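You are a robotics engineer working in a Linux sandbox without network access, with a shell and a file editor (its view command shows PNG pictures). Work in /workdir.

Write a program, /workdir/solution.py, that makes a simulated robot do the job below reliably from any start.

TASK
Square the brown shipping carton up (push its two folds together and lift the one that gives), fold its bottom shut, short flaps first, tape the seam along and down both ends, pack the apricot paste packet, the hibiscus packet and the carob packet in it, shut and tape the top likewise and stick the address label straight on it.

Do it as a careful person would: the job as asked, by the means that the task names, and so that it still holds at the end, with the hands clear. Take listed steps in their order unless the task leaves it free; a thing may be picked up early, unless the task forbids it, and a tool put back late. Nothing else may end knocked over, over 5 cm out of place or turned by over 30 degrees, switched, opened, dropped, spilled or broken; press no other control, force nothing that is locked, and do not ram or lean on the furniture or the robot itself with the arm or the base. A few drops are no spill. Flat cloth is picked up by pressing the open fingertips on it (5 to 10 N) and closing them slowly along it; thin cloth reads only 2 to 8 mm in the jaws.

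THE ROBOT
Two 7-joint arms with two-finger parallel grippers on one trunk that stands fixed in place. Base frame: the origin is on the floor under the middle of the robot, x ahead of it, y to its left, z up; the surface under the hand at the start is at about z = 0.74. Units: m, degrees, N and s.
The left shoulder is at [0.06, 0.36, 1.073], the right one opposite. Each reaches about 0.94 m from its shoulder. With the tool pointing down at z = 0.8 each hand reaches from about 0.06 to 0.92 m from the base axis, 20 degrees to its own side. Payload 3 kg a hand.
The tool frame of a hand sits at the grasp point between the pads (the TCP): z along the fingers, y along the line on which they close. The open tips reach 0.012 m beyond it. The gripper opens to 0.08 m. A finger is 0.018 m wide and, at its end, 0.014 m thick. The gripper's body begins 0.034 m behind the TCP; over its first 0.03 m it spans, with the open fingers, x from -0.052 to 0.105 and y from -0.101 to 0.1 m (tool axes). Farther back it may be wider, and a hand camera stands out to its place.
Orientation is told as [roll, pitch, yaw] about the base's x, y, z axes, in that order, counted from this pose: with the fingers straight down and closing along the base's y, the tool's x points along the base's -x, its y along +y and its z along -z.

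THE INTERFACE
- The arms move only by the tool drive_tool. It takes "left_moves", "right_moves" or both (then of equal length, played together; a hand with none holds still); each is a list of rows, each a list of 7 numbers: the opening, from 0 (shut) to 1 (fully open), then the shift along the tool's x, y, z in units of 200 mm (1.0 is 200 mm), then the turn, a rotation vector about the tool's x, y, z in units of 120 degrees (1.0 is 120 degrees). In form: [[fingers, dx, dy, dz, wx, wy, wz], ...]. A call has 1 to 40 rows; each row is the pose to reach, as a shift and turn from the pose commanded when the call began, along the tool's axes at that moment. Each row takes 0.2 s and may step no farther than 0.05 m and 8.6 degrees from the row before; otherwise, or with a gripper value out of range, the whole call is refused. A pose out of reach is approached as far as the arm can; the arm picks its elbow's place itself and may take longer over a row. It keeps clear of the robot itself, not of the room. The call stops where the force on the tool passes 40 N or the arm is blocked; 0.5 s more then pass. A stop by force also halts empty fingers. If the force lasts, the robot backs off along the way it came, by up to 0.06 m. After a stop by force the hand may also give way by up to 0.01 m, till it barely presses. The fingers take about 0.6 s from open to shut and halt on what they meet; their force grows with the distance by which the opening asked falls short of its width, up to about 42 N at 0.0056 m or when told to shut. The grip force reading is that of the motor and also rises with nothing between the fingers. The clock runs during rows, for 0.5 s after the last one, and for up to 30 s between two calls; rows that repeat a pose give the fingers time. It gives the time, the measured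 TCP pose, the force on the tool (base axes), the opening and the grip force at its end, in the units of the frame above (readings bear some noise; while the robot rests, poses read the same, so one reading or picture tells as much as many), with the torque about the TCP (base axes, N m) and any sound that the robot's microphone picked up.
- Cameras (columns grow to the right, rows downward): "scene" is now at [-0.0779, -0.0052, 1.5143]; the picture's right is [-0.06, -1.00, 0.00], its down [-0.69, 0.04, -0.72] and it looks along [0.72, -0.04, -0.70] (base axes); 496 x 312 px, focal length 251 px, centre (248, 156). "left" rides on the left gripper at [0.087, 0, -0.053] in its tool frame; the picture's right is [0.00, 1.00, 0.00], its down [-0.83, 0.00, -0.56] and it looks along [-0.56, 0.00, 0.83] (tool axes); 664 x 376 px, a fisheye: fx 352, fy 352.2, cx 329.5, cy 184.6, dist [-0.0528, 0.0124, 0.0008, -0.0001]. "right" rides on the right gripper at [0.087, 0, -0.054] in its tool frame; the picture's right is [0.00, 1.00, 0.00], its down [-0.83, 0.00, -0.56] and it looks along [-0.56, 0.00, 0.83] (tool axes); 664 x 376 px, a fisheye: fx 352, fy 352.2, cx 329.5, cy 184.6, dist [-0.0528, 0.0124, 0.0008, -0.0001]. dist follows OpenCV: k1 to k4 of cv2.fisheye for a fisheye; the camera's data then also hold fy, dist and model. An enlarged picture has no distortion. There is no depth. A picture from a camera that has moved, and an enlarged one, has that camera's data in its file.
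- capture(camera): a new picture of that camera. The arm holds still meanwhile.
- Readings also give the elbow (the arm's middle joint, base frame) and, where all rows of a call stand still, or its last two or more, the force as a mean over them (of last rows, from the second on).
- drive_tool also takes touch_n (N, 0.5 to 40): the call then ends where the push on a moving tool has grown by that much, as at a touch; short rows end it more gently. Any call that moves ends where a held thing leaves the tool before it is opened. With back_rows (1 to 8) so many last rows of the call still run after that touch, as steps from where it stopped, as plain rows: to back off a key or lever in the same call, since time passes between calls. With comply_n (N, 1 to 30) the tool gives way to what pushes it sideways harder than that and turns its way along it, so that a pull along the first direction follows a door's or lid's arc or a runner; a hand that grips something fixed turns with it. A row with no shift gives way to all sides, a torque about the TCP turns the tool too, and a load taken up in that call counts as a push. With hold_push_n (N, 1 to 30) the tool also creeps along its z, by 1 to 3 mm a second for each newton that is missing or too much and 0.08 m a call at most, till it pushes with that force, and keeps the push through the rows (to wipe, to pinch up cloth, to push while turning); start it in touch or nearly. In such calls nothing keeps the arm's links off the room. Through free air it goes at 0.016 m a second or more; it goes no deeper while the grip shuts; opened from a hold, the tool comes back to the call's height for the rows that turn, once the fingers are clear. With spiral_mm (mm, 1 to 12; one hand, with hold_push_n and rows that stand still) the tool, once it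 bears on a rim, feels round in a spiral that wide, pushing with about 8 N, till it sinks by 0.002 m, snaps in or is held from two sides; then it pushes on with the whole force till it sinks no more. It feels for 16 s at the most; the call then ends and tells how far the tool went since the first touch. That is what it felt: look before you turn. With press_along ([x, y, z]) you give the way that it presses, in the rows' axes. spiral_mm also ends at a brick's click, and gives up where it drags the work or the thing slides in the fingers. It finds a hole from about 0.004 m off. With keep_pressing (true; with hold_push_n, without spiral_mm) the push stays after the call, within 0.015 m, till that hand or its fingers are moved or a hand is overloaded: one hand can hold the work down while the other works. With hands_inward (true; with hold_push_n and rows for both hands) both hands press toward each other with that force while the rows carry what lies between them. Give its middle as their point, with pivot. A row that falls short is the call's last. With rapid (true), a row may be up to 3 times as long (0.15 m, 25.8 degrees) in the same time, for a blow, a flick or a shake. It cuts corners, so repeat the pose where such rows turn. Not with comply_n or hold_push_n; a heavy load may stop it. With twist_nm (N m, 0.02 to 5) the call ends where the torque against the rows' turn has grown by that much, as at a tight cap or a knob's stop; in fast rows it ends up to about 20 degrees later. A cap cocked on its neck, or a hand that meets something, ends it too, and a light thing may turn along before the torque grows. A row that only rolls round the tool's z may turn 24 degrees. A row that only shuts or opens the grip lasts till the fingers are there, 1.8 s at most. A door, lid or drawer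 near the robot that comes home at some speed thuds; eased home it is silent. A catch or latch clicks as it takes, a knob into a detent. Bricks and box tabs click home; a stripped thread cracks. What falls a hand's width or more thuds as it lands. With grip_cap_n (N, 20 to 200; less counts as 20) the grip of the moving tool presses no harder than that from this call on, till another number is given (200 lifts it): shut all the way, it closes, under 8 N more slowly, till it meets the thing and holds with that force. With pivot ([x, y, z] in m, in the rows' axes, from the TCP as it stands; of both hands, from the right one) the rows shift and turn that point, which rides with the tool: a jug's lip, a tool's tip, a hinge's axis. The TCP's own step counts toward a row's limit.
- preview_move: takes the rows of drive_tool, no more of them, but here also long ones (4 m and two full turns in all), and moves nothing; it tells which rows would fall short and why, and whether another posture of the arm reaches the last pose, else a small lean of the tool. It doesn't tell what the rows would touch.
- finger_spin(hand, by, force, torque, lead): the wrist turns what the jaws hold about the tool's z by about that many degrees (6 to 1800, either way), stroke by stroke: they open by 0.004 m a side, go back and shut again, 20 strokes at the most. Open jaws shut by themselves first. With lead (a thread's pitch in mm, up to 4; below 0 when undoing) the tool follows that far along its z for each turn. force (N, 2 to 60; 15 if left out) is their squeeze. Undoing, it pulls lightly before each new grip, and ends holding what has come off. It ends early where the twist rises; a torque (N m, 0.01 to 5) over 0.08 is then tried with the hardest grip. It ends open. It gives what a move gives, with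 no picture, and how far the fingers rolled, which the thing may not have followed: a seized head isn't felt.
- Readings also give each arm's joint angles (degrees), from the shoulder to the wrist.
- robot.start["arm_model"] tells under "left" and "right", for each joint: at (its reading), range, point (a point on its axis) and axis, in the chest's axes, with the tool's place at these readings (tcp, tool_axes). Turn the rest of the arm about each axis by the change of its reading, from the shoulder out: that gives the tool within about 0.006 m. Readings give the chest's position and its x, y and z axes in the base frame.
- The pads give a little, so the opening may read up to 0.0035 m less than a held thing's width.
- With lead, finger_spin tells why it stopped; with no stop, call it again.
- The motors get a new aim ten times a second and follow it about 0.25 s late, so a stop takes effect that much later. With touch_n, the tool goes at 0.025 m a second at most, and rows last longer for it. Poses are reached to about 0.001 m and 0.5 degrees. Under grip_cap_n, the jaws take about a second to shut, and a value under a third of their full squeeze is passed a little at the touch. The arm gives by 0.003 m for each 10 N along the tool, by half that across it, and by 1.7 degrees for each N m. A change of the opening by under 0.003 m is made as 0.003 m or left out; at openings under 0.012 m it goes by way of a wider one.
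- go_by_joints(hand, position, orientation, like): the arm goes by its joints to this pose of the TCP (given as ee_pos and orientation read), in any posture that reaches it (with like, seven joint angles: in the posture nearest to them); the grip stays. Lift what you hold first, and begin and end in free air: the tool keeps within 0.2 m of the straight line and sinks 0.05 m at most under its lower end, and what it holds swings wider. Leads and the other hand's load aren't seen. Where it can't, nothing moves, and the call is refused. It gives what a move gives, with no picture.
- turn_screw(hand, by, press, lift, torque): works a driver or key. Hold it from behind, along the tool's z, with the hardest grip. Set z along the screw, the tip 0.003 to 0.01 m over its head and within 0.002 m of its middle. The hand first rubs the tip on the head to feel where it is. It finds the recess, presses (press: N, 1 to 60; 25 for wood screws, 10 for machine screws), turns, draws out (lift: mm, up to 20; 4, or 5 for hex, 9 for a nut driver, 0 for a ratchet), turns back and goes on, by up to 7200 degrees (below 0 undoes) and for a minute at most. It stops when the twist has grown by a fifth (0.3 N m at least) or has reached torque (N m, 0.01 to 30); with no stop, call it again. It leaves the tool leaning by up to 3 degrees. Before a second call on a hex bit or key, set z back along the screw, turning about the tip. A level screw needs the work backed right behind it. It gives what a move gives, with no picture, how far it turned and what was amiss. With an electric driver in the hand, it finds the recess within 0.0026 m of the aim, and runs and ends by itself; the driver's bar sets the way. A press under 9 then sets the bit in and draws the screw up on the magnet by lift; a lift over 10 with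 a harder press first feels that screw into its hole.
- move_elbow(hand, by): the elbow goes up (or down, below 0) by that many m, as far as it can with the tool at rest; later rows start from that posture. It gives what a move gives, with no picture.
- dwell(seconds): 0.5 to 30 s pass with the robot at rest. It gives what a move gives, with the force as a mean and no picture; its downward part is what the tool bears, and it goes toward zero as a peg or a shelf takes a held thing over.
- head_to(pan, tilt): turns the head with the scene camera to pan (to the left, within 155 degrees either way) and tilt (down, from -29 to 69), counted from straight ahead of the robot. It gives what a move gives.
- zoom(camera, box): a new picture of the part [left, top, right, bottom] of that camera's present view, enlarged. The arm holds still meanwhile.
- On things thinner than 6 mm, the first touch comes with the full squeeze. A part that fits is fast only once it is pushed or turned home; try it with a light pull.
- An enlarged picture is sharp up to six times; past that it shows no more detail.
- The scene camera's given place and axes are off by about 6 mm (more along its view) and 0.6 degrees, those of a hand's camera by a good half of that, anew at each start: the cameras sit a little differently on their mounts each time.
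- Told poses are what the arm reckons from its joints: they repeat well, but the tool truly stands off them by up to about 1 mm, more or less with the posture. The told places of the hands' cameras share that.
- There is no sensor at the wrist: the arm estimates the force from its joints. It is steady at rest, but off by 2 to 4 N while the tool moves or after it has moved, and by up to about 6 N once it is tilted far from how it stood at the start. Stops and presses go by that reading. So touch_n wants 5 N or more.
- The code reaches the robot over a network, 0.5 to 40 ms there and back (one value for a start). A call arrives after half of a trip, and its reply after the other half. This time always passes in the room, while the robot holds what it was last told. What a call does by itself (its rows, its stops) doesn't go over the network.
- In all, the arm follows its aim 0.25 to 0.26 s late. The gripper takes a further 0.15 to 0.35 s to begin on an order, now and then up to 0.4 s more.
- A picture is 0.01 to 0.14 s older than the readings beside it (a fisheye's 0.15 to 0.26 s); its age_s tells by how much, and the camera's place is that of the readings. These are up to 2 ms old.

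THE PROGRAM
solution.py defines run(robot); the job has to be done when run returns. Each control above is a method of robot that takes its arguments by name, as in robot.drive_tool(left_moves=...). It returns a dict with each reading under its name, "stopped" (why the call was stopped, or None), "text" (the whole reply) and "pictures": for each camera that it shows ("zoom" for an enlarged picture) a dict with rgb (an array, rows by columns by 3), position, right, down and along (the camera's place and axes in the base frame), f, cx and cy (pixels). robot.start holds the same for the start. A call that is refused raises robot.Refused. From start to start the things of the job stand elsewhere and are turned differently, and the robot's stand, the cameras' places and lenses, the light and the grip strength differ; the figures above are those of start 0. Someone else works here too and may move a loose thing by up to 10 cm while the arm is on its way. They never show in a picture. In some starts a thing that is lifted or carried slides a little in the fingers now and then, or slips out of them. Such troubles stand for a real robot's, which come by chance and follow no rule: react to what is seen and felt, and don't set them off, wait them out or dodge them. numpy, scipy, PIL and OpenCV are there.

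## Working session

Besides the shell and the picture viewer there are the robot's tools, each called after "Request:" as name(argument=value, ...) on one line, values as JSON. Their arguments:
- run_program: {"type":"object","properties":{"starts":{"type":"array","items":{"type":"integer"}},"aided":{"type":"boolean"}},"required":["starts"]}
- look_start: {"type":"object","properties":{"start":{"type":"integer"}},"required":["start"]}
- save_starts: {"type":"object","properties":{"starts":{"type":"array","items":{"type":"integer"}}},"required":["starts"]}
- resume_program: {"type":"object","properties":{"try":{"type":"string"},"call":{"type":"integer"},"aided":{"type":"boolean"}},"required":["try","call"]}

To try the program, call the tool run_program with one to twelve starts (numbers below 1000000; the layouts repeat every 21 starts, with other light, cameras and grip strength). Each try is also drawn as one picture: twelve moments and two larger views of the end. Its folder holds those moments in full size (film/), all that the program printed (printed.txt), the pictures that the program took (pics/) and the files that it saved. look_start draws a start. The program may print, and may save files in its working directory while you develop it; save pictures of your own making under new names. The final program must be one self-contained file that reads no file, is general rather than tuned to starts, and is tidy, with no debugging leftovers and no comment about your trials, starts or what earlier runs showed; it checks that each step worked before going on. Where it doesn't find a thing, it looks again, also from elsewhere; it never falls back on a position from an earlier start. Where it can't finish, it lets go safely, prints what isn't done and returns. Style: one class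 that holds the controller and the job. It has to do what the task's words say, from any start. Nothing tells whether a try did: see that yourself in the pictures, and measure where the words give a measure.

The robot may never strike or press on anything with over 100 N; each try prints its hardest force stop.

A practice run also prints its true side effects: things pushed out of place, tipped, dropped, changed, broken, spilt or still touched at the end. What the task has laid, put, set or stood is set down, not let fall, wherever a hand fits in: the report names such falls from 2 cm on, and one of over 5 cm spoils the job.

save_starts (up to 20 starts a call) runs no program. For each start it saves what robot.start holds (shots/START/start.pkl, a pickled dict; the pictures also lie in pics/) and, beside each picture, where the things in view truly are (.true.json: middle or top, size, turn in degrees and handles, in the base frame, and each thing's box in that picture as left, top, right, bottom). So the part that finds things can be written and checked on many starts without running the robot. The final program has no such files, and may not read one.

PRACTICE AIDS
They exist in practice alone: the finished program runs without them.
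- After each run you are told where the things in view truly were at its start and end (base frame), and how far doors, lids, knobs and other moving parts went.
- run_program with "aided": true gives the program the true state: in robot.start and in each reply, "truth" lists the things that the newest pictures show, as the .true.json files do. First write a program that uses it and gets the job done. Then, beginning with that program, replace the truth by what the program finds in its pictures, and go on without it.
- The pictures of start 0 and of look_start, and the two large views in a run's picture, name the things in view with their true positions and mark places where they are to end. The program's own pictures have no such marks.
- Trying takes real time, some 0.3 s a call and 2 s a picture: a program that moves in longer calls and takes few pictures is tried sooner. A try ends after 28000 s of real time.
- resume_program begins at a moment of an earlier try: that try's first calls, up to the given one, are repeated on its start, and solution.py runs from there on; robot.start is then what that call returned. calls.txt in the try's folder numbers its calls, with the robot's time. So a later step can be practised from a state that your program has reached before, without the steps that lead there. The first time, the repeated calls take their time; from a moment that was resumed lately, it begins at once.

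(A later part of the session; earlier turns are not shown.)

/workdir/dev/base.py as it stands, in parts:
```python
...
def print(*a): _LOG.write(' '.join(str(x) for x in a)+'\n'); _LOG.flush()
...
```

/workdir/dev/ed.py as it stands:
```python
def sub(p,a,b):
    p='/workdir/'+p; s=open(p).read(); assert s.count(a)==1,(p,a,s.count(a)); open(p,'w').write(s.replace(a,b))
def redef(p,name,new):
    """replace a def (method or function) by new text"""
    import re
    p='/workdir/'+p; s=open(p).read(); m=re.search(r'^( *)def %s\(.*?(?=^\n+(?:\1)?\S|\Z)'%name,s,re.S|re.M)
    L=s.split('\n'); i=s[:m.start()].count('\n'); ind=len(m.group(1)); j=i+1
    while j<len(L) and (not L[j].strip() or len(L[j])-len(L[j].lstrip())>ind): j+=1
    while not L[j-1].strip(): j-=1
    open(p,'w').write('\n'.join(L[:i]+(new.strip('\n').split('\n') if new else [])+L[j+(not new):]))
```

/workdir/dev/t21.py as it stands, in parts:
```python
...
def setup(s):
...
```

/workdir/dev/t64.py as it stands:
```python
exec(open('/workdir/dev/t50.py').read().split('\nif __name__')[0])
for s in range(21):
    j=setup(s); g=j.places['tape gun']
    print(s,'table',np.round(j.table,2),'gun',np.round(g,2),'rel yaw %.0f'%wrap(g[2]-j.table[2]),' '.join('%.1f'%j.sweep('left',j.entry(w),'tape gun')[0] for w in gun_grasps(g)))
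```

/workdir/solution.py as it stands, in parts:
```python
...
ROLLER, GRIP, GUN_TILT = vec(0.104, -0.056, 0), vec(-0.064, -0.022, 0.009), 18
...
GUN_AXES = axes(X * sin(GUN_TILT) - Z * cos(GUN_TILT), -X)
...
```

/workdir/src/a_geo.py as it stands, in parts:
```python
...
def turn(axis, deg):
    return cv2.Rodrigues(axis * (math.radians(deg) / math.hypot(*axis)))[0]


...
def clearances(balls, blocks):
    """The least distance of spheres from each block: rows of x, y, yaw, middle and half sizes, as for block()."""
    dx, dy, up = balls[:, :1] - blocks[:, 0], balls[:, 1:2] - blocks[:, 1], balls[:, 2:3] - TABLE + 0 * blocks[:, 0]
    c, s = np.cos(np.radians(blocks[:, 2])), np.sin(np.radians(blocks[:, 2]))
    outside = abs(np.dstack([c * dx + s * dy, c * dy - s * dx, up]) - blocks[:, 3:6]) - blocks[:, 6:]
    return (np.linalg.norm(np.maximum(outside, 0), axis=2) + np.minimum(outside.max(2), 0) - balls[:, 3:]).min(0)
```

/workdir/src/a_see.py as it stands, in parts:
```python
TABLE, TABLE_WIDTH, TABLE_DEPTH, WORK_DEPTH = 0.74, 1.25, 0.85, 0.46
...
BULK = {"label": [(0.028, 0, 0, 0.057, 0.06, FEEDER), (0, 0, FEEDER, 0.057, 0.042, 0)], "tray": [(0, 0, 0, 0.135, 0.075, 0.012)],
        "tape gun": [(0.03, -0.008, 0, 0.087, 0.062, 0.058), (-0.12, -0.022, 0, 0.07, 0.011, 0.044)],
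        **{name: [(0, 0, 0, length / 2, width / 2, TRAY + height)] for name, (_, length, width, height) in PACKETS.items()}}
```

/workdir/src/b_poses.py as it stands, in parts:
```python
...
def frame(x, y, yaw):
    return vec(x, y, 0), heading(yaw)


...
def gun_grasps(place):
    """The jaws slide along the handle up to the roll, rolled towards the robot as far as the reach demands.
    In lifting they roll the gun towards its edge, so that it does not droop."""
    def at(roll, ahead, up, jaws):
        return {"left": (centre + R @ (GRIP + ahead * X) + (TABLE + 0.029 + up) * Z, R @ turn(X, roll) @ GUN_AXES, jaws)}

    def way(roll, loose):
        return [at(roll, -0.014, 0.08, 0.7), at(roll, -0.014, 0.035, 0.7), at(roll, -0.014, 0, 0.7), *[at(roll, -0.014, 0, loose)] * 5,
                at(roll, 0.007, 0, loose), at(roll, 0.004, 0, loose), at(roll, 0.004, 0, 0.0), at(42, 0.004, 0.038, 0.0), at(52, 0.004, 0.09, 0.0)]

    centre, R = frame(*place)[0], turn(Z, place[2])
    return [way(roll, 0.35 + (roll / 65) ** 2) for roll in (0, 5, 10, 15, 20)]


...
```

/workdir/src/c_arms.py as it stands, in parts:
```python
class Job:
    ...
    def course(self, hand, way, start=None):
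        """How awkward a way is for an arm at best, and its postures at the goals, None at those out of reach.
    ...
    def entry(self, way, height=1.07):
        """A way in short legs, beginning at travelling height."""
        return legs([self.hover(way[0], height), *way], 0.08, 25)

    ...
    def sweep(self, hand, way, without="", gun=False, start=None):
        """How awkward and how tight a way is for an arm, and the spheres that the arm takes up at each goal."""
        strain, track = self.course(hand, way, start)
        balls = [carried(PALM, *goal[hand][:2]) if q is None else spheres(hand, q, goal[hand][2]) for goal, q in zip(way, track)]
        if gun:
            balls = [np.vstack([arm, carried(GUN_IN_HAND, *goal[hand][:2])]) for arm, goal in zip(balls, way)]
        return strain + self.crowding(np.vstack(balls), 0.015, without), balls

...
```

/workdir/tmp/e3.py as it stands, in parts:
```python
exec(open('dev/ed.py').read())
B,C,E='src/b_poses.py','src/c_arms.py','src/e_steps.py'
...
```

```bash
cd /workdir; cat src/e_steps.py
```

```text
    # ---------------------------------------------------------------- the carton

    def squeeze(self, k):
        """How hard the hands press towards each other; k points to the left one."""
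        return (self.reading("left", "wrist_force") - self.reading("right", "wrist_force")) @ k / 2

    def drag(self, places):
        """Presses on the flat carton and draws it along the table through the places.

        It follows a turn best under an upright hand whose fingertips are on one wall."""
        options = list(itertools.product(HANDS, (0, 90, 180, 270), (0, 25)))
        ways = [[pressing(hand, place, spin, lean) for place in places] for hand, spin, lean in options]
        way = ways[self.easiest([way[::2] for way in ways], dislikes=[spin % 180 / 30 + lean / 12 for _, spin, lean in options])]
        self.approach(moved(way[0], 0.025 * Z), *way[::2])
        self.move(way[0], step=0.003)
        self.move(*way, step=0.006, swing=3)
        self.move(moved(way[-1], 0.04 * Z), step=0.01)

    def see_tube(self, *guesses):
        """Measures the carton at any stage of being squared up and gives the angle of its short walls."""
        self.park()
        if self.creased:
            *place, angle = self.see_carton(tube_model, *((*guess, angle) for guess in guesses for angle in (85, 45, 5)))
            self.places["carton"] = vec(*place)
            if angle > 4.5:
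                return angle
        self.see_flat(*guesses)
        return 0

    def lay_out(self):
        """Moves the carton, unless it stands too high for that, to where both hands have room at its folds,
        looking at it after each part of a long turn. Gives the angle of its short walls."""
        angle = self.see_tube(self.places["carton"])
        goal = self.best_place(self.squaring_cost, range(-120, -74, 15))
        for _ in range(10):
            place = self.places["carton"]
            if angle > 50 or sum(self.squaring_cost(place)) < sum(self.squaring_cost(goal)) + 1.5 or near(place, goal, 0.005, 3):
                return angle
            stops = [stop for stop in self.route(place, goal) if abs(wrap(stop[2] - place[2])) < 50]
            self.drag(stops)
            angle = self.see_tube(stops[-1], stops[len(stops) // 2], place)
        raise RuntimeError("the flat carton did not come along")

    def squeeze_folds(self, fold, u):
        """Pushes the folds together until the one that gives can be lifted, and tells how far that took."""
        free, push = self.squeeze(-u), 0.008
        for _ in range(6):
            self.move(fold(0, push), step=0.004)
            missing = 30 - self.squeeze(-u) + free
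            if missing < 2:
                return push
            push += min(0.006, 0.00045 * missing)
        raise RuntimeError("the hands did not meet the carton's folds")

    def square_up(self):
        """Raises the short walls and bends them well past upright, as they spring back."""
        start = self.lay_out()
        place = self.places["carton"]
        fold, u = functools.partial(folding, place, self.folder(place)[1]), heading(place[2])
        self.approach(moved(fold(start, -0.014), 0.04 * Z), fold(60, 0))
        self.lower(fold(start, -0.012))
        self.creased = True
        push = 0.011 if start else self.squeeze_folds(fold, u)
        arc = ((4, 1), (7, 0.94), (11, 0.7), (15, 0.47), (20, 0.3), (30, 0.18), *((angle, 0) for angle in (40, 50, 60, 68, 75, 80, 85, 90)))
        self.move(*(fold(angle, max(0.002, share * push), np.interp(angle, (50, 60, 75, 85), (0, 0.002, 0.002, 0.008)))
                    for angle, share in arc if angle > min(start - 3, 84)), step=0.006)
        self.withdraw("left", 0.05 * Z - 0.03 * u, 0.2 * Z - 0.05 * u)
        self.park("left")
        self.move(*(only("right", fold(angle, 0.002, 0.008 - (angle - 90) / 9000)) for angle in range(95, 141, 5)), step=0.008, exact=False)
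        self.wait(6)
        self.move(*(only("right", fold(angle, 0, -0.001)) for angle in range(130, 79, -10)), step=0.012)
        self.withdraw("right", 0.03 * Z + 0.02 * u)
        angle = self.see_tube(place)
        if abs(angle - 90) > 14:
            raise RuntimeError("the carton did not stay square")
        middle, u = frame(*self.places["carton"])
        self.box = vec(*(middle + u * (run_in(angle) - HALF_WIDE * (1 - cos(angle))))[:2], yaw_of(-u))

    def tumble(self, start, shape):
        """Takes the carton between the hands, turns its near side up and sets it down on the bench."""
        clamp = functools.partial(tumbling, start, self.bench, shape, self.tumbler(start, self.bench, shape, (35, 42, 50))[1])
        self.approach(*(clamp(*point) for point in TUMBLE_WAY))
        free = self.squeeze(heading(start[2]))
        self.move(clamp(0, -0.005), step=0.004)
        if self.squeeze(heading(start[2])) - free < 4:
            raise RuntimeError("the hands did not meet the carton's sides")
        self.move(*(clamp(f, -0.005, 0.015) for f in np.linspace(0, 1, 16)), step=0.02)
        self.move(clamp(1, -0.005, 0.0005), step=0.004)
        self.move(*(clamp(*point) for point in TUMBLE_WAY[-2:]), step=0.005)

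    def stand_up(self):
        self.tumble(self.box, TUBE_UP)
        self.see_box(self.bench, 0, 0)

    def turn_over(self):
        self.tumble(self.box + 90 * Z, BOX_OVER)
        self.tumble(self.bench, BOX_UP)
        self.rim = LOW_RIM
        self.see_box(self.bench + 90 * Z, 0, 0)

    def bring(self, goal, sides):
        """Slides the standing carton to a place by one of the flaps on the given sides, unless it is there or they are all down."""
        self.see_box(self.box, *self.bends)
        for _ in range(3):
            start, (short, long) = self.box, self.bends
            if near(start, goal, 0.015, 5, 180) or long > 25:
                self.box = vec(*start[:2], goal[2] + wrap(start[2] - goal[2], 180))
                return
            ways = [[pinching(hand, between(start, end, f), self.rim, side, long if side % 180 else short, camera) for f in np.linspace(0, 1, 9)]
                    for end in (goal, goal + 180 * Z) if abs(wrap(end[2] - start[2])) < 120
                    for hand in HANDS for side in sides for camera in (1, -1)]
            way = ways[self.easiest([way[::2] for way in ways])]
            self.approach(moved(way[0], back=0.045, jaws=0.6), *way[::2])
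            self.move(moved(way[0], jaws=0.6), step=0.015)
            self.move(way[0], rest=5, grip_cap_n=200)
            self.move(*way, step=0.015, swing=5)
            self.move(moved(way[-1], jaws=0.5), rest=3)
            self.move(moved(way[-1], back=0.06, jaws=0.5))
            self.see_box(goal, short, long)
        raise RuntimeError("the carton did not come along")

    def spread_flaps(self, place, half):
        push = functools.partial(spreading, place, half)
        self.approach(moved(push(-16), 0.05 * Z), push(90))
        self.move(*(push(bend) for bend in (-16, *range(0, 91, 15))), step=0.008)
        self.wait(4)
        self.move(*(push(bend) for bend in (75, 60, 45, 30, 15)), step=0.015)
        self.move(moved(push(15), 0.08 * Z))

    def open_long_flaps(self):
        self.bring(self.bench + 90 * Z, (0, 180))
        self.spread_flaps(self.box - 90 * Z, HALF_WIDE)
        self.see_box(self.box, self.bends[0], -45)
        if self.bends[1] > -25:
            raise RuntimeError("the long flaps did not stay open")

    def open_short_flaps(self):
        self.bring(self.berth, (0, 180))
        self.spread_flaps(self.box, HALF_LONG)
        self.see_box(self.box, -45, self.bends[1])
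        if self.bends[0] > -25:
            raise RuntimeError("the short flaps did not stay open")

    def fold_short_flaps(self):
        self.bring(self.bench if self.rim == HIGH_RIM else self.berth, (90, 270))
        push = functools.partial(tucking, self.box, self.rim)
        self.approach(push(-0.075, 0.022, 0.2), push(0.038, 0))
        self.move(push(-0.05, 0.024, 0.2), push(-0.03, 0.038, 0.6), push(-0.008, 0.045), push(0.02, 0.04), push(0.033, 0.025),
                  push(0.038, 0.005), push(0.038, -0.01), push(0.034, -0.022), push(0.026 - 0.003 * (self.rim == HIGH_RIM), -0.027), step=0.006)
        self.wait(10)
        self.move(push(0.035, 0.04), step=0.012)
        self.move(push(-0.02, 0.1))
        self.see_box(self.box, 80, self.bends[1])
        if self.bends[0] < 45:
            raise RuntimeError("the short flaps did not stay down")

    def fold_long_flaps(self):
        """A short flap that stands up a little would jam the long ones, so where there is room one hand holds it down at first."""
        self.bring(self.dock, (90, 270))
        place = self.box
        push = functools.partial(closing, place, self.rim)
        outside, way = push(-70, 0.08), [push(bend) for bend in range(-45, 76, 15)]
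        if self.bends[1] < -30:
            holder, folder = sorted(HANDS, key=lambda hand: self.trouble(holding(hand, self.box)))
            hold = functools.partial(holding, holder, self.box)
            self.approach({**outside, **hold(0, 0.07)}, {**way[6], **hold()}, outside, push(90))
            self.move(hold(), step=0.008)
            self.move(*(only(folder, goal) for goal in way[:7]), step=0.007)
            self.move(hold(0.03, 0.065), moved(only(holder, outside), 0.05 * Z), only(holder, outside), step=0.02)
            way[:6] = [{**goal, **only(folder, way[6])} for goal in way[:6]]
        else:
            self.approach(outside, push(90))
        self.move(*way, push(90), step=0.007)
        self.wait(10)
        self.move(*(push(bend) for bend in (75, 60, 45, 30)), step=0.012)
        self.see_box(self.box, 90, 50)
        if self.bends[1] < 35 or not near(self.box, place, 0.018, 8):
            raise RuntimeError("the long flaps did not stay down")

    # ---------------------------------------------------------------- things in the hand

    def take(self, name, grasps, widths, force):
        """Closes the left hand on a thing and lifts it a little."""
        over, *down, goal, raised, lifted = self.reach_for(name, grasps)
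        self.move(over, step=0.015, swing=5)
        self.move(*down, step=0.01, touch_n=10)
        self.move(goal, rest=5, grip_cap_n=force)
        if not widths[0] < self.reading("left", "opening") < widths[1]:
            raise RuntimeError(f"the jaws missed the {name}")
        self.load = name
        self.homes.setdefault(name, (goal, lifted))
        self.move(raised, lifted, step=0.008)

    def check_load(self):
        if self.reading("left", "opening") < 0.015:
            raise RuntimeError(f"the {self.load} has slipped out")

    def put_back(self):
        """Sets what the left hand holds down where it was first taken from."""
        goal, lifted = self.homes[self.load]
        self.approach(lifted, goal, height=1.2)
        self.move(moved(goal, 0.003 * Z), step=0.008, swing=5)
        self.load = None
        self.move(moved(goal, 0.003 * Z, jaws=0.8), rest=3)
        self.move(moved(goal, 0.003 * Z, 0.08, 0.8))

    def pack(self, name):
        if name in self.places:
            self.park("right")
            self.take(name, lambda place: packet_grasps(place, PACKETS[name][3]), (0.024, 0.058), 20)
            self.rise("left", height=0.98)
            self.check_load()
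            self.measure_box(self.box, *self.bends)
            goal = packing(self.box, *SLOTS[name])
            self.approach(moved(goal, 0.18 * Z), goal, height=0.98)
            self.move(moved(goal, 0.08 * Z))
            self.move(goal, step=0.008)
            self.check_load()
            self.load = None
            del self.places[name]
            self.move(moved(goal, jaws=0.76), rest=4)
            self.withdraw("left", 0.05 * Z, step=0.015)
            self.withdraw("left", 0.15 * Z)

    # ---------------------------------------------------------------- the tape

    def steady(self, top, options, points, spring=0):
        """Holds the carton down with the right hand, clear of the gun at the given points. On flaps that stand up
        the hand twists by spring as they go down, so that the fingertips ride on them without turning the carton."""
        left = self.sweep("left", [taping(self.box, top, *point) for point in points], gun=True, start=self.reading("left", "joint angles"))[1]
        s, spin, lean, camera = self.steadier(self.box, top, options, left)[1]
        way = [moved(steadying(self.box, top, s, spin - spring * min(1, h / 0.03) ** 2, lean, camera, 1 - spring / 60 * max(0, 1 - (h / 0.03) ** 2)), h * Z)
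               for h in (0.06, 0.03, 0.024, 0.016, 0.008, 0)]
        self.approach(moved(way[0], 0.02 * Z - 0.1 * heading(self.box[2] + 90)), way[-1], height=top + 0.14)
        self.move(way[0])
        free = self.reading("right", "wrist_force")[2]
        self.move(*way, step=0.005, swing=2)
        for depth in (0.005, 0.008, 0.011, 0.014, 0.017, 0.02):
            self.move(moved(way[-1], -depth * Z), step=0.006)
            if self.reading("right", "wrist_force")[2] - free > 14:
                return
        raise RuntimeError("the right hand did not meet the carton's top")

    def let_go(self):
        self.withdraw("right", 0.03 * Z, step=0.01)
        self.withdraw("right", 0.05 * Z - 0.16 * heading(self.box[2] + 90))

    def tape(self):
        """Tapes the seam that is on top, unless the flaps are held down already."""
        top = self.rim + (BOARD if self.rim == HIGH_RIM else 0.0005)
        self.see_box(self.box, *self.bends)
        if not self.taped:
            self.take("tape gun", gun_grasps, (0.015, 0.028), 200)
            self.rise("left", height=1.2)
            self.swing_to("left", *(taping(self.box, top, *point) for point in GUN_WAY))
            self.steady(top, AHEAD_OF_GUN, GUN_WAY[:5], 11)
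            if not near(self.see_carton(lambda *place: box_model(self.rim)(*place, 90, 90), self.box), self.box, 0.015, 6):
                raise RuntimeError("the carton has moved")
            self.check_load()
            self.run_tape(self.box, top)
            self.taped = True
            self.park("right")
            self.put_back()
            self.see_box(self.box, 90, 90)
        self.taped = False
        if self.bends[1] < 75:
            raise RuntimeError("the tape does not hold the flaps down")

    def run_tape(self, place, top):
        """Rolls the gun up the near end, along the seam and down the far end, and tips it there to cut the tape."""
        radius, leg, t = 0.0125, 0.038, heading(place[2])
        n, end, off, width = left_of(t), HALF_LONG + BOARD + radius, np.zeros(3), self.reading("left", "opening")

        def gun(*point):
            return moved(taping(place, top, *point), off)

        def roll(*points):
            self.move(*(gun(*point) for point in points), step=0.003)

        def astray(*point):
            """How far the roller really stands from a point."""
            (p, R), (p0, R0, _) = self.pose("left"), taping(place, top, *point)["left"]
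            return p - p0 + (R - R0) @ GUN_AXES.T @ (ROLLER - GRIP)

        def pried():
            return self.reading("left", "opening") > width + 0.00025

        def press_wall(point, way):
            roll(point)
            free = self.reading("left", "torque") @ n
            for _ in range(14):
                missing = 5.8 - (self.reading("left", "torque") @ n - free) * (way @ t) / 0.143
                if missing < 0.4 and "rip" in self.sounds or pried():
                    return
                off[:] += way * 0.001 * np.clip(missing, 0.8, 3)
                roll(point)
            raise RuntimeError("the roller did not find the carton's end")

        def press_top(point, free):
            for _ in range(8):
                roll(point)
                missing = 7.5 - (self.reading("left", "wrist_force")[2] - free)
                off[2] -= 0.0004 * missing * (abs(missing) > 2)
                if missing < 2 or pried():
                    return
            raise RuntimeError("the roller did not find the carton's top")

        self.move(gun(*GUN_WAY[1]), gun(*GUN_WAY[2]), gun(-0.14, -leg, -25), step=0.02)
        self.sounds = ""
        off[:] = -0.005 * t
        press_wall((-end, -leg, -25), t)
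        if "rip" not in self.sounds:
            self.move(gun(*GUN_WAY[2]), step=0.005)
            raise RuntimeError("the tape did not catch")
        roll((-end, -0.004, -25))
        off[:] = t * (astray(-end, 0, -25) @ t)
        roll((-end - 0.001, 0.004, -25), (-end + 0.005, radius + 0.003, -25), (-0.1, radius + 0.004, -25))
        free = self.reading("left", "wrist_force")[2]
        press_top((-0.1, radius, -25), free)
        roll((-0.075, radius, -25))
        self.let_go()
        for s, lean in ((-0.045, -10), (-0.015, 5), (0.015, 20), (0.045, 35), (0.075, 50), (0.098, 50)):
            press_top((s, radius, lean), free)
        self.steady(top, BEHIND_GUN, GUN_WAY[6:])
        off[2] = astray(0, radius, 50)[2]
        roll((0.104, radius, 50), (end - 0.005, radius + 0.002, 50), (end + 0.009, 0.004, 50), (end + 0.009, -0.012, 50))
        off[:] += 0.009 * t
        press_wall((end, -0.012, 50), -t)
        roll((end, -leg - 0.006, 50))
        off[:] += 0.004 * t
        roll((end, -leg - 0.006, 50))
        self.move(gun(end, -leg - 0.006, 36), swing=2)
        self.move(gun(end + 0.035, -leg, 36), step=0.004)
        self.move(gun(end + 0.035, 0.05, 36), step=0.01)
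        self.let_go()
        self.move(gun(end, 0.13, 20))
        if "snap" not in self.sounds:
            raise RuntimeError("the tape was not cut")

    # ---------------------------------------------------------------- the label

    def peel_label(self):
        """Takes the label by its free end and lifts it off the feeder."""
        before, goal, raised, lifted = self.reach_for("label", label_grasps)
        d = heading(self.places["label"][2])
        self.move(before, step=0.02)
        self.move(moved(goal, jaws=0.8), step=0.008)
        self.move(goal, rest=5, grip_cap_n=200)
        self.move(moved(goal, 0.002 * d + 0.015 * Z), moved(goal, 0.012 * d + 0.04 * Z), raised, lifted, step=0.005)
        self.load, self.homes["label"] = "label", (goal, lifted)
        self.park()
        if self.see_label(label_model, self.places["label"], FEEDER)[0] > LIKE:
            self.load = None
            raise RuntimeError("the label stayed on the feeder")

    def stick_label(self):
        """Lays the label beside the seam, its far edge first, slides the jaws off its near end and presses it on."""
        if self.load:
            self.see_box(self.box, 90, 90)
        centre, t = frame(*self.box)
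        place = vec(*(centre - 0.004 * t - 0.022 * left_of(t))[:2], self.box[2])
        way, dab = [labelling(place, slope) for slope in range(45, -1, -9)], functools.partial(dabbing, place)
        if self.load:
            self.approach(moved(way[0], 0.05 * Z), *way, dab(0.038, 0))
            self.move(moved(way[0], 0.008 * Z), step=0.015)
            self.load = None
            self.move(*way, step=0.003)
            self.move(moved(way[-1], 0.002 * Z, jaws=0.16), rest=3)
            self.withdraw("right", 0.008 * Z - 0.031 * t, step=0.004)
            self.move(dab(-0.045, 0.02), step=0.012)
        else:
            self.approach(dab(-0.038, 0.04), dab(0.038, 0))
        for s in (-0.038, 0, 0.038):
            self.move(dab(s, 0.008), dab(s, -0.003), dab(s, -0.003), dab(s, 0.008), step=0.012)
        self.park()
        like, found = self.see_label(stuck_label_model, place, WALL + BOARD)
        if like < LIKE or not near(found, place, 0.025, 7):
            raise RuntimeError("the label does not lie straight on the top")

    # ---------------------------------------------------------------- the job

    def find_carton(self):
        self.find_table([(picture, self.tint[camera], self.blind(camera), None) for camera, picture in self.robot.start["pictures"].items()])
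        self.choose_parks()
        self.survey("carton")

    def find_things(self):
        """Finds the rest, the tray being under the packets, and chooses the places for the work."""
        self.survey("label", "tape gun", *PACKETS)
        a, b = max(itertools.combinations([self.places[name] for name in PACKETS], 2), key=lambda ends: math.dist(ends[0][:2], ends[1][:2]))
        self.places["tray"] = vec(*(a + b)[:2] / 2, yaw_of(b - a))
        self.bench = self.best_place(self.bench_cost, (90, 105, 75, 120))
        self.berth = self.best_place(self.berth_cost, (90, 105, 75, 120))
        self.dock = self.best_place(self.dock_cost, (25, 10, 40))

    def back_off(self):
        """Takes the hands out of the way and puts down what the left one holds; the label stays in the right."""
        self.wait(2)
        for hand, (p, _, jaws) in self.here(*HANDS).items():
            if math.dist(self.pose(hand)[0], p) > 0.03:
                self.aim[hand] = (*self.pose(hand), jaws)
        if self.load == "tape gun" and self.aim["right"][0][2] < 1.0:
            self.let_go()
            self.park("right")
        if self.load not in (None, "label"):
            if self.reading("left", "opening") > 0.015:
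                self.put_back()
            self.load = None
        for hand in HANDS:
            if self.aim[hand][0][2] < 1.05:
                self.move(self.here(hand, jaws=0.0 if self.load else max(0.6, self.aim[hand][2])), rest=3)
                self.move(self.here(hand, back=0.03), step=0.01, exact=False)
        self.park()

    def steps(self):
        return [("find the carton", self.find_carton), ("measure the carton", self.measure_flat),
                ("find the other things", self.find_things), ("square the carton up", self.square_up),
                ("stand it on its top", self.stand_up), ("fold the bottom's short flaps", self.fold_short_flaps),
                ("fold the bottom's long flaps", self.fold_long_flaps), ("tape the bottom", self.tape), ("turn the carton over", self.turn_over),
                ("open the long flaps", self.open_long_flaps), ("open the short flaps", self.open_short_flaps),
                *((f"pack the {name}", functools.partial(self.pack, name)) for name in PACKETS),
                ("fold the top's short flaps", self.fold_short_flaps), ("fold the top's long flaps", self.fold_long_flaps),
                ("tape the top", self.tape), ("peel the label off", self.peel_label), ("stick the label on", self.stick_label)]

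    def attempt(self, what, step):
        """Tries a step a few times, backing off after each failure, and tells whether it worked."""
        for _ in range(4):
            try:
                step()
                return True
            except (RuntimeError, self.robot.Refused) as reason:
                print(f"Could not {what}: {reason}")
            for _ in range(2):
                with contextlib.suppress(RuntimeError, self.robot.Refused):
                    self.back_off()
                    break
        return False

    def work(self):
        steps = self.steps()
        while steps and self.attempt(*steps[0]):
            del steps[0]
        if self.load:
            with contextlib.suppress(RuntimeError, self.robot.Refused):
                self.put_back()
                self.park()
        print("Not done: " + "; ".join(what for what, _ in steps) if steps else "The carton is packed, taped and labelled.")
```

```bash
cd /workdir; cat > dev/t67.py <<'E'
exec(open('/workdir/dev/t50.py').read().split('\nif __name__')[0])
def gg(place, roll):
    def at(roll, ahead, up, jaws):
        return {"left": (centre + R @ (GRIP + ahead * X) + (TABLE + 0.029 + up) * Z, R @ turn(X, roll) @ GUN_AXES, jaws)}
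    centre, R = frame(*place)[0], turn(Z, place[2])
    loose=0.35+(roll/65)**2
    return [at(roll, -0.014, 0.08, 0.7), at(roll, -0.014, 0.035, 0.7), at(roll, -0.014, 0, 0.7), *[at(roll, -0.014, 0, loose)] * 5,
                at(roll, 0.007, 0, loose), at(roll, 0.004, 0, loose), at(roll, 0.004, 0, 0.0), at(42, 0.004, 0.038, 0.0), at(52, 0.004, 0.09, 0.0)]
for s in [5,0,11,16,4,1]:
    j=setup(s); g=j.places['tape gun']
    print(s,'table',np.round(j.table,2),'gun',np.round(g,2))
    for roll in (0,10,15,20,25,30,35):
        w=gg(g,roll); e=j.entry(w)
        st,tr=j.course('left',e)
        print('  roll',roll,'total %.1f strain %.1f'%(j.sweep('left',e,'tape gun')[0],st),'each',' '.join('%.0f/%.0f'%(j.course('left',[x])[0],j.sweep('left',[x],'tape gun')[0]) for x in [w[i] for i in (0,1,2,8,11,12)]))
E
python3 dev/t67.py x; grep -n "def reach_for" -A32 src/d_look.py; grep -n "^GRIP\|^GUN_\|^ROLLER" src/*.py
```

```text
5 table [ 0.6  -0.05  0.  ] gun [  0.95   0.28 -90.  ]
  roll 0 total 67.4 strain 67.4 each 67/67 67/67 67/67 67/67 0/0 1/1
  roll 10 total 63.9 strain 63.9 each 63/63 63/63 64/64 64/64 0/0 1/1
  roll 15 total 62.2 strain 62.2 each 62/62 62/62 62/62 62/62 0/0 1/1
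  roll 20 total 60.6 strain 60.6 each 5/5 60/60 60/60 61/61 0/0 1/1
  roll 25 total 4.6 strain 4.6 each 0/0 1/1 4/4 5/5 0/0 1/1
  roll 30 total 1.5 strain 1.5 each 0/0 0/0 1/1 1/1 0/0 1/1
  roll 35 total 1.4 strain 1.0 each 0/0 0/0 0/1 0/0 0/0 1/1
0 table [ 0.56 -0.08  0.  ] gun [  0.9    0.25 -90.  ]
  roll 0 total 72.5 strain 62.7 each 62/62 62/62 62/62 63/63 0/10 1/1
  roll 10 total 12.2 strain 2.4 each 0/0 0/0 0/1 1/1 0/10 1/1
  roll 15 total 13.4 strain 1.2 each 0/0 0/0 0/3 0/1 0/10 1/1
  roll 20 total 25.1 strain 2.6 each 0/0 0/0 0/14 0/9 0/10 1/1
  roll 25 total 46.4 strain 2.2 each 0/0 0/0 0/30 0/21 0/10 1/1
  roll 30 total 67.3 strain 2.0 each 0/0 0/0 0/46 0/36 0/10 1/1
  roll 35 total 84.6 strain 1.1 each 0/0 0/3 0/59 0/53 0/10 1/1
11 table [ 0.56 -0.09  0.  ] gun [  0.9    0.24 -90.  ]
  roll 0 total 69.6 strain 62.8 each 62/62 62/62 63/63 63/63 0/7 1/1
  roll 10 total 9.3 strain 2.5 each 0/0 0/0 1/1 1/1 0/7 1/1
  roll 15 total 9.3 strain 2.5 each 0/0 0/0 0/0 0/0 0/7 1/1
  roll 20 total 11.9 strain 2.5 each 0/0 0/0 0/7 0/5 0/7 1/1
  roll 25 total 30.3 strain 2.5 each 0/0 0/0 0/18 0/22 0/7 1/1
  roll 30 total 46.8 strain 2.3 each 0/0 0/0 0/30 0/35 0/7 1/1
  roll 35 total 61.8 strain 1.1 each 0/0 0/1 0/45 0/49 0/7 1/1
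16 table [ 0.49  0.28 45.  ] gun [  0.51   0.75 -45.  ]
  roll 0 total 2.6 strain 2.6 each 0/0 0/0 0/0 0/0 1/1 2/2
  roll 10 total 24.7 strain 10.9 each 0/0 0/0 0/0 0/0 1/1 2/2
  roll 15 total 7.8 strain 6.9 each 0/0 1/1 1/1 1/1 1/1 2/2
  roll 20 total 24.8 strain 10.9 each 1/1 1/1 1/1 1/1 1/1 2/2
  roll 25 total 1.9 strain 1.8 each 1/1 1/1 1/1 1/1 1/1 2/2
  roll 30 total 5.1 strain 4.0 each 1/1 1/1 1/2 1/1 1/1 2/2
  roll 35 total 17.5 strain 8.0 each 1/1 1/1 1/10 1/6 1/1 2/2
4 table [ 0.49  0.28 45.  ] gun [  0.48   0.8  -59.  ]
  roll 0 total 17.3 strain 3.3 each 0/0 0/0 0/14 0/7 1/1 1/1
  roll 10 total 4.0 strain 3.4 each 0/0 0/0 0/1 0/0 1/1 1/1
  roll 15 total 3.4 strain 3.4 each 0/0 0/0 0/0 0/0 1/1 1/1
  roll 20 total 3.4 strain 3.4 each 0/0 0/0 1/1 1/1 1/1 1/1
  roll 25 total 3.3 strain 3.3 each 0/0 1/1 1/1 1/1 1/1 1/1
  roll 30 total 3.4 strain 3.4 each 1/1 1/1 1/1 1/1 1/1 1/1
  roll 35 total 3.5 strain 3.4 each 1/1 2/2 2/2 2/2 1/1 1/1
1 table [ 0.49  0.28 45.  ] gun [  0.53   0.75 -51.  ]
  roll 0 total 7.7 strain 2.9 each 0/0 0/0 0/5 0/2 1/1 3/3
  roll 10 total 2.7 strain 2.6 each 0/0 0/0 0/0 0/0 1/1 3/3
  roll 15 total 3.1 strain 3.1 each 0/0 1/1 1/1 1/1 1/1 3/3
  roll 20 total 15.8 strain 15.8 each 1/1 1/1 1/1 1/1 1/1 3/3
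  roll 25 total 40.3 strain 14.7 each 1/1 1/1 1/1 1/1 1/1 3/3
  roll 30 total 28.3 strain 28.3 each 1/1 1/1 1/1 1/1 1/1 3/3
  roll 35 total 29.9 strain 29.9 each 1/1 1/1 1/1 1/1 1/1 3/3
139:    def reach_for(self, name, grasps):
140-        """Brings a hand close to a thing, looking at it from there until it is where it was thought; gives the easiest grasp."""
141-        for _ in range(4):
142-            place = self.places[name]
143-            choice = self.easiest(grasps(place), name, 0.5 * np.arange(len(grasps(place))))
144-            way = grasps(place)[choice]
145-            (hand,) = way[0]
146-            self.approach(*way)
147-            like, found = self.spot(name, self.shoot(hand), place, 0.22, 0.0012)
148-            if like > LIKE:
149-                found[2] = place[2] + wrap(found[2] - place[2], 180 if name in PACKETS else 360)
150-                self.places[name] = found
151-                if near(found, place, 0.02, 12):
152-                    return grasps(found)[choice][1:]
153-            else:
154-                self.survey(name)
155-        raise RuntimeError(f"the {name} was not where it had been seen")
src/b_poses.py:10:ROLLER, GRIP, GUN_TILT = vec(0.104, -0.056, 0), vec(-0.064, -0.022, 0.007), 5
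src/b_poses.py:13:GUN_AXES = axes(-X * sin(GUN_TILT) - Z * cos(GUN_TILT), -X)
src/b_poses.py:14:GUN_IN_HAND = carried(GUN, -GRIP @ GUN_AXES, GUN_AXES.T)
src/b_poses.py:142:GUN_WAY = [(-0.03, 0.08, -10, 0.22), (-0.16, 0.04, -20, 0.1), (-0.15, -0.02, -25), (-0.12, 0.015, -25), (-0.075, 0.0125, -25),
```

```bash
cd /workdir; cat >> dev/t67.py <<'E'
print()
for s in [0,11,5,2,3,6,7]:
    j=setup(s); g=j.places['tape gun']
    centre, R = frame(*g)[0], turn(Z, g[2])
    def at(roll, ahead, up, jaws):
        return {"left": (centre + R @ (GRIP + ahead * X) + (TABLE + 0.029 + up) * Z, R @ turn(X, roll) @ GUN_AXES, jaws)}
    out=[]
    for roll,up in ((15,0),(28,0.019),(42,0.038),(42,0.045),(42,0.05),(47,0.064),(52,0.09)):
        b=j.sweep('left',[at(roll,0.004,up,0.0)],'tape gun')[1][0]
        blocks=[(n,np.array([(*place,*part)])) for n,place in j.places.items() if n!='tape gun' for part in BULK.get(n,())]
        r=sorted((clearances(b,bl)[0],n) for n,bl in blocks)[0]
        out.append('%d/%.3f: %.0fmm %s'%(roll,up,1000*r[0],r[1][:6]))
    print(s,' | '.join(out))
E
python3 dev/t67.py x | tail -8; grep -n "BULK" -A8 src/a_see.py | head -30; grep -n "^PALM" -B1 -A8 src/a_geo.py
```

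```text
0 15/0.000: 8mm carob  | 28/0.019: 3mm carob  | 42/0.038: -1mm carob  | 42/0.045: 5mm carob  | 42/0.050: 10mm carob  | 47/0.064: 16mm carob  | 52/0.090: 33mm carob 
11 15/0.000: 11mm carob  | 28/0.019: 6mm carob  | 42/0.038: 1mm carob  | 42/0.045: 8mm carob  | 42/0.050: 12mm carob  | 47/0.064: 18mm carob  | 52/0.090: 34mm hibisc
5 15/0.000: 37mm hibisc | 28/0.019: 31mm hibisc | 42/0.038: 28mm hibisc | 42/0.045: 31mm hibisc | 42/0.050: 33mm hibisc | 47/0.064: 37mm hibisc | 52/0.090: 50mm hibisc
2 15/0.000: 33mm aprico | 28/0.019: 27mm aprico | 42/0.038: 23mm aprico | 42/0.045: 27mm aprico | 42/0.050: 31mm aprico | 47/0.064: 36mm aprico | 52/0.090: 51mm aprico
3 15/0.000: 12mm hibisc | 28/0.019: 6mm hibisc | 42/0.038: 2mm hibisc | 42/0.045: 7mm hibisc | 42/0.050: 12mm hibisc | 47/0.064: 17mm hibisc | 52/0.090: 33mm hibisc
6 15/0.000: 32mm hibisc | 28/0.019: 25mm hibisc | 42/0.038: 22mm hibisc | 42/0.045: 26mm hibisc | 42/0.050: 28mm hibisc | 47/0.064: 33mm hibisc | 52/0.090: 46mm hibisc
7 15/0.000: 33mm aprico | 28/0.019: 27mm aprico | 42/0.038: 23mm aprico | 42/0.045: 28mm aprico | 42/0.050: 31mm aprico | 47/0.064: 36mm aprico | 52/0.090: 51mm aprico
226:BULK = {"label": [(0.028, 0, 0, 0.057, 0.06, FEEDER), (0, 0, FEEDER, 0.057, 0.042, 0)], "tray": [(0, 0, 0, 0.135, 0.075, 0.012)],
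227-        "tape gun": [(0.03, -0.008, 0, 0.087, 0.062, 0.058), (-0.12, -0.022, 0, 0.07, 0.011, 0.044)],
228-        **{name: [(0, 0, 0, length / 2, width / 2, TRAY + height)] for name, (_, length, width, height) in PACKETS.items()}}
81-
82:PALM = np.vstack([beads((0, -0.077, -0.06), (0, 0.077, -0.06), 5, 0.03), beads((0, 0, -0.11), (0, 0, -0.25), 4, 0.05),
83-                  beads((0.04, 0, -0.07), (0.087, 0, -0.055), 2, 0.022), (-0.04, 0, -0.057, 0.02)])
84-
85-
86-def fingers(jaws):
87-    return np.array([(0, side * (0.04 * jaws + y), z, radius) for side in (-1, 1)
88-                     for y, z, radius in ((0.007, 0.002, 0.011), (0.013, -0.014, 0.013), (0.019, -0.03, 0.016))])
89-
90-
```

```bash
cd /workdir; python3 - <<'E'
exec(open('dev/ed.py').read())
sub('src/b_poses.py','at(42, 0.004, 0.038, 0.0)','at(42, 0.004, 0.046, 0.0)')
sub('src/b_poses.py','for roll in (0, 5, 10, 15, 20)]','for roll in (0, 5, 10, 15, 20, 28)]')
E
python3 dev/t64.py x; dev/mk.sh 0 99 3; cat dev/dbg.py | head -120
```

```text
0 table [ 0.56 -0.08  0.  ] gun [  0.9    0.25 -90.  ] rel yaw -90 63.6 61.8 3.5 5.0 24.6 59.8
1 table [ 0.49  0.28 45.  ] gun [  0.53   0.75 -51.  ] rel yaw -96 7.7 3.3 2.7 3.1 13.5 5.4
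2 table [ 0.56 -0.03  0.  ] gun [  0.88   0.31 -93.  ] rel yaw -93 3.6 1.3 1.3 1.9 1.4 1.9
3 table [ 0.56 -0.1   0.  ] gun [  0.9    0.23 -90.  ] rel yaw -90 63.4 61.7 3.1 2.9 5.6 18.6
4 table [ 0.49  0.28 45.  ] gun [  0.48   0.8  -59.  ] rel yaw -104 17.4 9.9 4.0 3.4 3.4 3.4
5 table [ 0.6  -0.05  0.  ] gun [  0.95   0.28 -90.  ] rel yaw -90 67.4 65.7 63.9 62.2 60.6 1.8
6 table [ 0.54 -0.09  0.  ] gun [  0.89   0.23 -90.  ] rel yaw -90 61.7 2.9 2.8 2.6 2.7 2.4
7 table [ 0.55 -0.08  0.  ] gun [  0.9    0.25 -90.  ] rel yaw -90 62.2 5.2 2.7 2.5 0.9 2.2
8 table [ 0.54 -0.08  0.  ] gun [  0.89   0.24 -90.  ] rel yaw -90 61.6 2.8 2.8 2.8 3.9 25.2
9 table [0.56 0.01 0.  ] gun [  0.9    0.34 -90.  ] rel yaw -90 62.5 60.7 1.5 1.7 1.0 9.6
10 table [ 0.56 -0.09  0.  ] gun [  0.91   0.24 -91.  ] rel yaw -91 63.9 62.1 60.9 2.3 2.2 3.6
11 table [ 0.56 -0.09  0.  ] gun [  0.9    0.24 -90.  ] rel yaw -90 63.4 61.7 3.2 1.9 11.9 40.3
12 table [0.53 0.01 0.  ] gun [  0.88   0.33 -90.  ] rel yaw -90 3.8 1.1 2.5 1.0 1.4 14.9
13 table [ 0.54 -0.04  0.  ] gun [  0.88   0.28 -90.  ] rel yaw -90 61.4 2.2 1.2 1.1 5.9 29.1
14 table [0.56 0.01 0.  ] gun [  0.9    0.33 -90.  ] rel yaw -90 62.6 60.9 1.9 1.9 0.9 1.5
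15 table [ 0.56 -0.08  0.  ] gun [  0.89   0.26 -96.  ] rel yaw -96 62.3 7.0 2.8 2.5 2.1 1.7
16 table [ 0.49  0.28 45.  ] gun [  0.51   0.75 -45.  ] rel yaw -90 2.6 2.9 24.7 45.0 9.4 2.3
17 table [ 0.56 -0.04  0.  ] gun [  0.91   0.29 -90.  ] rel yaw -90 63.2 61.4 2.7 0.9 0.8 1.2
18 table [0.55 0.02 0.  ] gun [  0.91   0.35 -88.  ] rel yaw -88 63.0 61.2 2.7 1.4 0.8 1.1
19 table [ 0.56 -0.09  0.  ] gun [  0.9    0.23 -90.  ] rel yaw -90 63.1 61.4 2.8 2.6 3.0 11.8
20 table [ 0.55 -0.1   0.  ] gun [  0.9    0.25 -90.  ] rel yaw -90 62.9 61.2 2.8 2.7 3.1 15.7


# ---- development helpers
import sys, pickle, copy, traceback, time as _time
class Slow(BaseException): pass
_LOG=open('log.txt','w')
def log(*a): _LOG.write(' '.join(str(x) for x in a)+'\n'); _LOG.flush()
def truth(out): return {t['name'].replace('brown shipping carton','C').strip():t for t in out.get('truth',[])}
def fmt(a,k=1,n=0): return '['+' '.join('%.*f'%(n,x*k) for x in a)+']'
def where():
    f=sys._getframe(); names=[]
    while f:
        n=f.f_code.co_name
        if n not in ('where','f','<module>','<listcomp>','<genexpr>','<lambda>','<dictcomp>','run','drive','move'): names.append(n)
        if n=='drive': break
        f=f.f_back
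    return '.'.join(names[::-1])
def true_place(T,name):
    k={'carton':'C','label':'address label','tape gun':'red tape gun'}.get(name,name)
    if k not in T: return None
    c=vec(*T[k]['centre']); y=T[k]['yaw']; a=heading(y)
    if name=='carton': c=c+0.07*a
    if name=='label': y+=90
    if name=='tape gun': c=c+0.037*a+0.006*left_of(a)
    return vec(c[0],c[1],y)
class Spy:
    def __init__(s,r): s.r=r; s.start=r.start; s.Refused=r.Refused; s.n=0; s.T=truth(r.start); s.t=r.start["time"]; s.slow=0; s.patience=2500; s.tell=4
    def __getattr__(s,name):
        def f(**kw):
            s.n+=1; t0=_time.time()
            try: o=getattr(s.r,name)(**kw)
            except s.Refused as e:
                log('#%d'%s.n,where(),name,'REFUSED',str(e)[:200])
                if _time.time()-t0>200: log('   NOTE SLOW',s.n,_time.time()-t0); raise Slow
                raise
            dt=_time.time()-t0; rt=max(1,o.get('time',s.t)-s.t); s.t=o.get('time',s.t)
            if dt>20+12*rt:
                log('   NOTE SLOW',s.n,'%.0f s for %.1f'%(dt,rt)); s.slow+=dt
                if s.slow>s.patience: raise Slow
            s.T.update(truth(o)); T=truth(o); line='#%d t%.0f %s %s'%(s.n,o.get('time',-1),where(),name[:2])+(' REAL%.0f'%dt if dt>s.tell+3*rt else '')
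            for h in HANDS:
                if h+'_moves' in kw or kw.get('hand')==h: line+=' | %s%s F%s T%s o%.1f q%s'%(h[0].upper(),fmt(o[h+'_ee_pos'],1000),fmt(o[h+'_wrist_force']),fmt(o[h+'_torque'],1,2),1000*o[h+'_opening'],fmt(o[h+'_joint angles']))
            line+=' || '+' '.join('%s=%.0f'%(''.join(w[0] for w in n.split()[1:]),t['now']) for n,t in sorted(T.items()) if 'now' in t and abs(t['now'])>1.5 and 'back wall' not in n)
            if 'C' in T: line+=' C%s y%.0f t%s'%(fmt(T['C']['centre'],1000),T['C']['yaw'],T['C']['tilt'])
            if 'left_opening' in o and o['left_grip_force']>8 and o['left_opening']>0.01:
                Rh=Rotation.from_euler('xyz',o['left_orientation'],degrees=True).as_matrix()@TOOL_DOWN
                for n,t in T.items():
                    d=Rh.T@(vec(*t.get('centre',(0,0,0)))-o['left_ee_pos'])
                    if (n=='red tape gun' and np.linalg.norm(d)<0.12) or (n.endswith('packet') and np.linalg.norm(d)<0.04): line+=' HELD '+n[:5]+fmt(d,1000)+'g%.0f'%o['left_grip_force']+' tilt%s/%.0f'%(t['tilt'],math.degrees(math.acos((Rh@GUN_AXES.T)[2,2])))
            log(line)
            note=[l[:200] for l in o['text'].split('\n') if name in('drive_tool','go_by_joints','dwell') and not l.startswith(('left_','right_','time','chest','head','truth','left joints','right joints','stops so far','hardest press'))]
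            if note: log('   NOTE',s.n,note)
            return o
        return f
class Dev(Job):
    def __init__(s,robot): super().__init__(Spy(robot)); s.k=0; s.dump=[]
    def shoot(s,camera,corners=None):
        shot=super().shoot(camera,corners); s.k+=1
        pickle.dump({'n':s.robot.n,'camera':camera,'where':where(),'tint':shot[1],'blind':shot[2],'skew':s.skew,'T':s.robot.T,'table':s.table,'places':dict(s.places),'rim':s.rim,'box':s.box,'bends':s.bends},open('shot%03d.pkl'%s.robot.n,'wb')); return shot
    def spot(s,name,shot,centre,span,pitch):
        like,p=super().spot(name,shot,centre,span,pitch); t=true_place(s.robot.T,name)
        log('   SPOT',name,'%.2f'%like,p is not None and fmt(p*(1000,1000,1)),'err',None if t is None or p is None else fmt((*1000*(p-t)[:2],wrap(p[2]-t[2],180)))); return like,p
    def see_carton(s,model,*guess):
        global likeness
        keep=likeness
        def spy(*a): s.like=keep(*a); return s.like
        likeness=spy
        try: v=super().see_carton(model,*guess)
        finally: likeness=keep
        T=s.robot.T; t=None
        if 'C' in T:
            c=flat(T['C']['centre']); u=heading(T['C']['yaw']); n=left_of(u)
            t=c+0.07*u if model is flat_model else c+u*(0.07-run_in(v[3])) if model is tube_model else c+n*0.0718*np.sign(n@(flat(v[:3])-c))
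        log('   SEE',model.__name__,'%.2f'%s.like,fmt(v[:2],1000),fmt(v[2:]),'err',t is not None and fmt((*1000*(v[:2]-t[:2]),wrap(v[2]-T['C']['yaw'],180)),1,1)); return v
    def see_label(s,model,place,height):
        like,p=super().see_label(model,place,height); t=true_place(s.robot.T,'label')
        log('   LABEL',model.__name__,'%.2f'%like,'off',fmt((p-place)*(1000,1000,1),1,1),'true off',t is not None and fmt((*1000*(t-place)[:2],wrap(t[2]-place[2],180)),1,1)); return like,p
    def measure_flat(s):
        super().measure_flat(); t=true_place(s.robot.T,'carton'); p=s.places['carton']
        log('   FLAT',fmt(p*(1000,1000,1)),'skew',fmt(s.skew[1]+s.skew[0]@flat(p)-flat(p),1000,1),'%.1f'%yaw_of(s.skew[0][:,0]),'err',t is not None and fmt((*1000*(p-t)[:2],wrap(p[2]-t[2])),1,1))
    def best_place(s,costs,yaws):
        p=super().best_place(costs,yaws); log('   PLAN',costs.__name__,fmt(p*(1000,1000,1)),fmt(costs(p),1,1)); return p
    KEEP=('homes','aim','tint','places','parks','load','table','head','bench','berth','dock','box','bends','skew','rim','taped','creased')
    def back_off(s):
        try: super().back_off()
        except Exception as e: log('BACKOFF FAILED',repr(e)); raise
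    def drive(s,first=0,last=99,tries=2):
        class Stop(Exception): pass
        def wrapped(k,what,step):
            n=[0]
            def f():
                if not n[0]: pickle.dump({'n':s.robot.n,'time':s.state['time'],**{a:copy.deepcopy(getattr(s,a)) for a in s.KEEP}},open('state%02d.pkl'%k,'wb'))
                n[0]+=1; log('STEP',k,what,'at call',s.robot.n,'t=%.0f'%s.state['time'])
                try: step()
                except (RuntimeError,s.robot.Refused) as e:
                    log('FAILED',k,repr(e),'|',' < '.join('%s:%d'%(f.name,f.lineno) for f in traceback.extract_tb(e.__traceback__)[::-1]))
                    if n[0]>=tries: print('GAVE UP',k,what,e); raise Stop
                    raise
            return what,f
        steps=[wrapped(k,*x) for k,x in list(enumerate(s.steps()))[first:last]]; s.steps=lambda:list(steps)
        try: s.work(); log('DONE t=%.0f'%s.state['time'])
        except (Stop,Slow): pass
```

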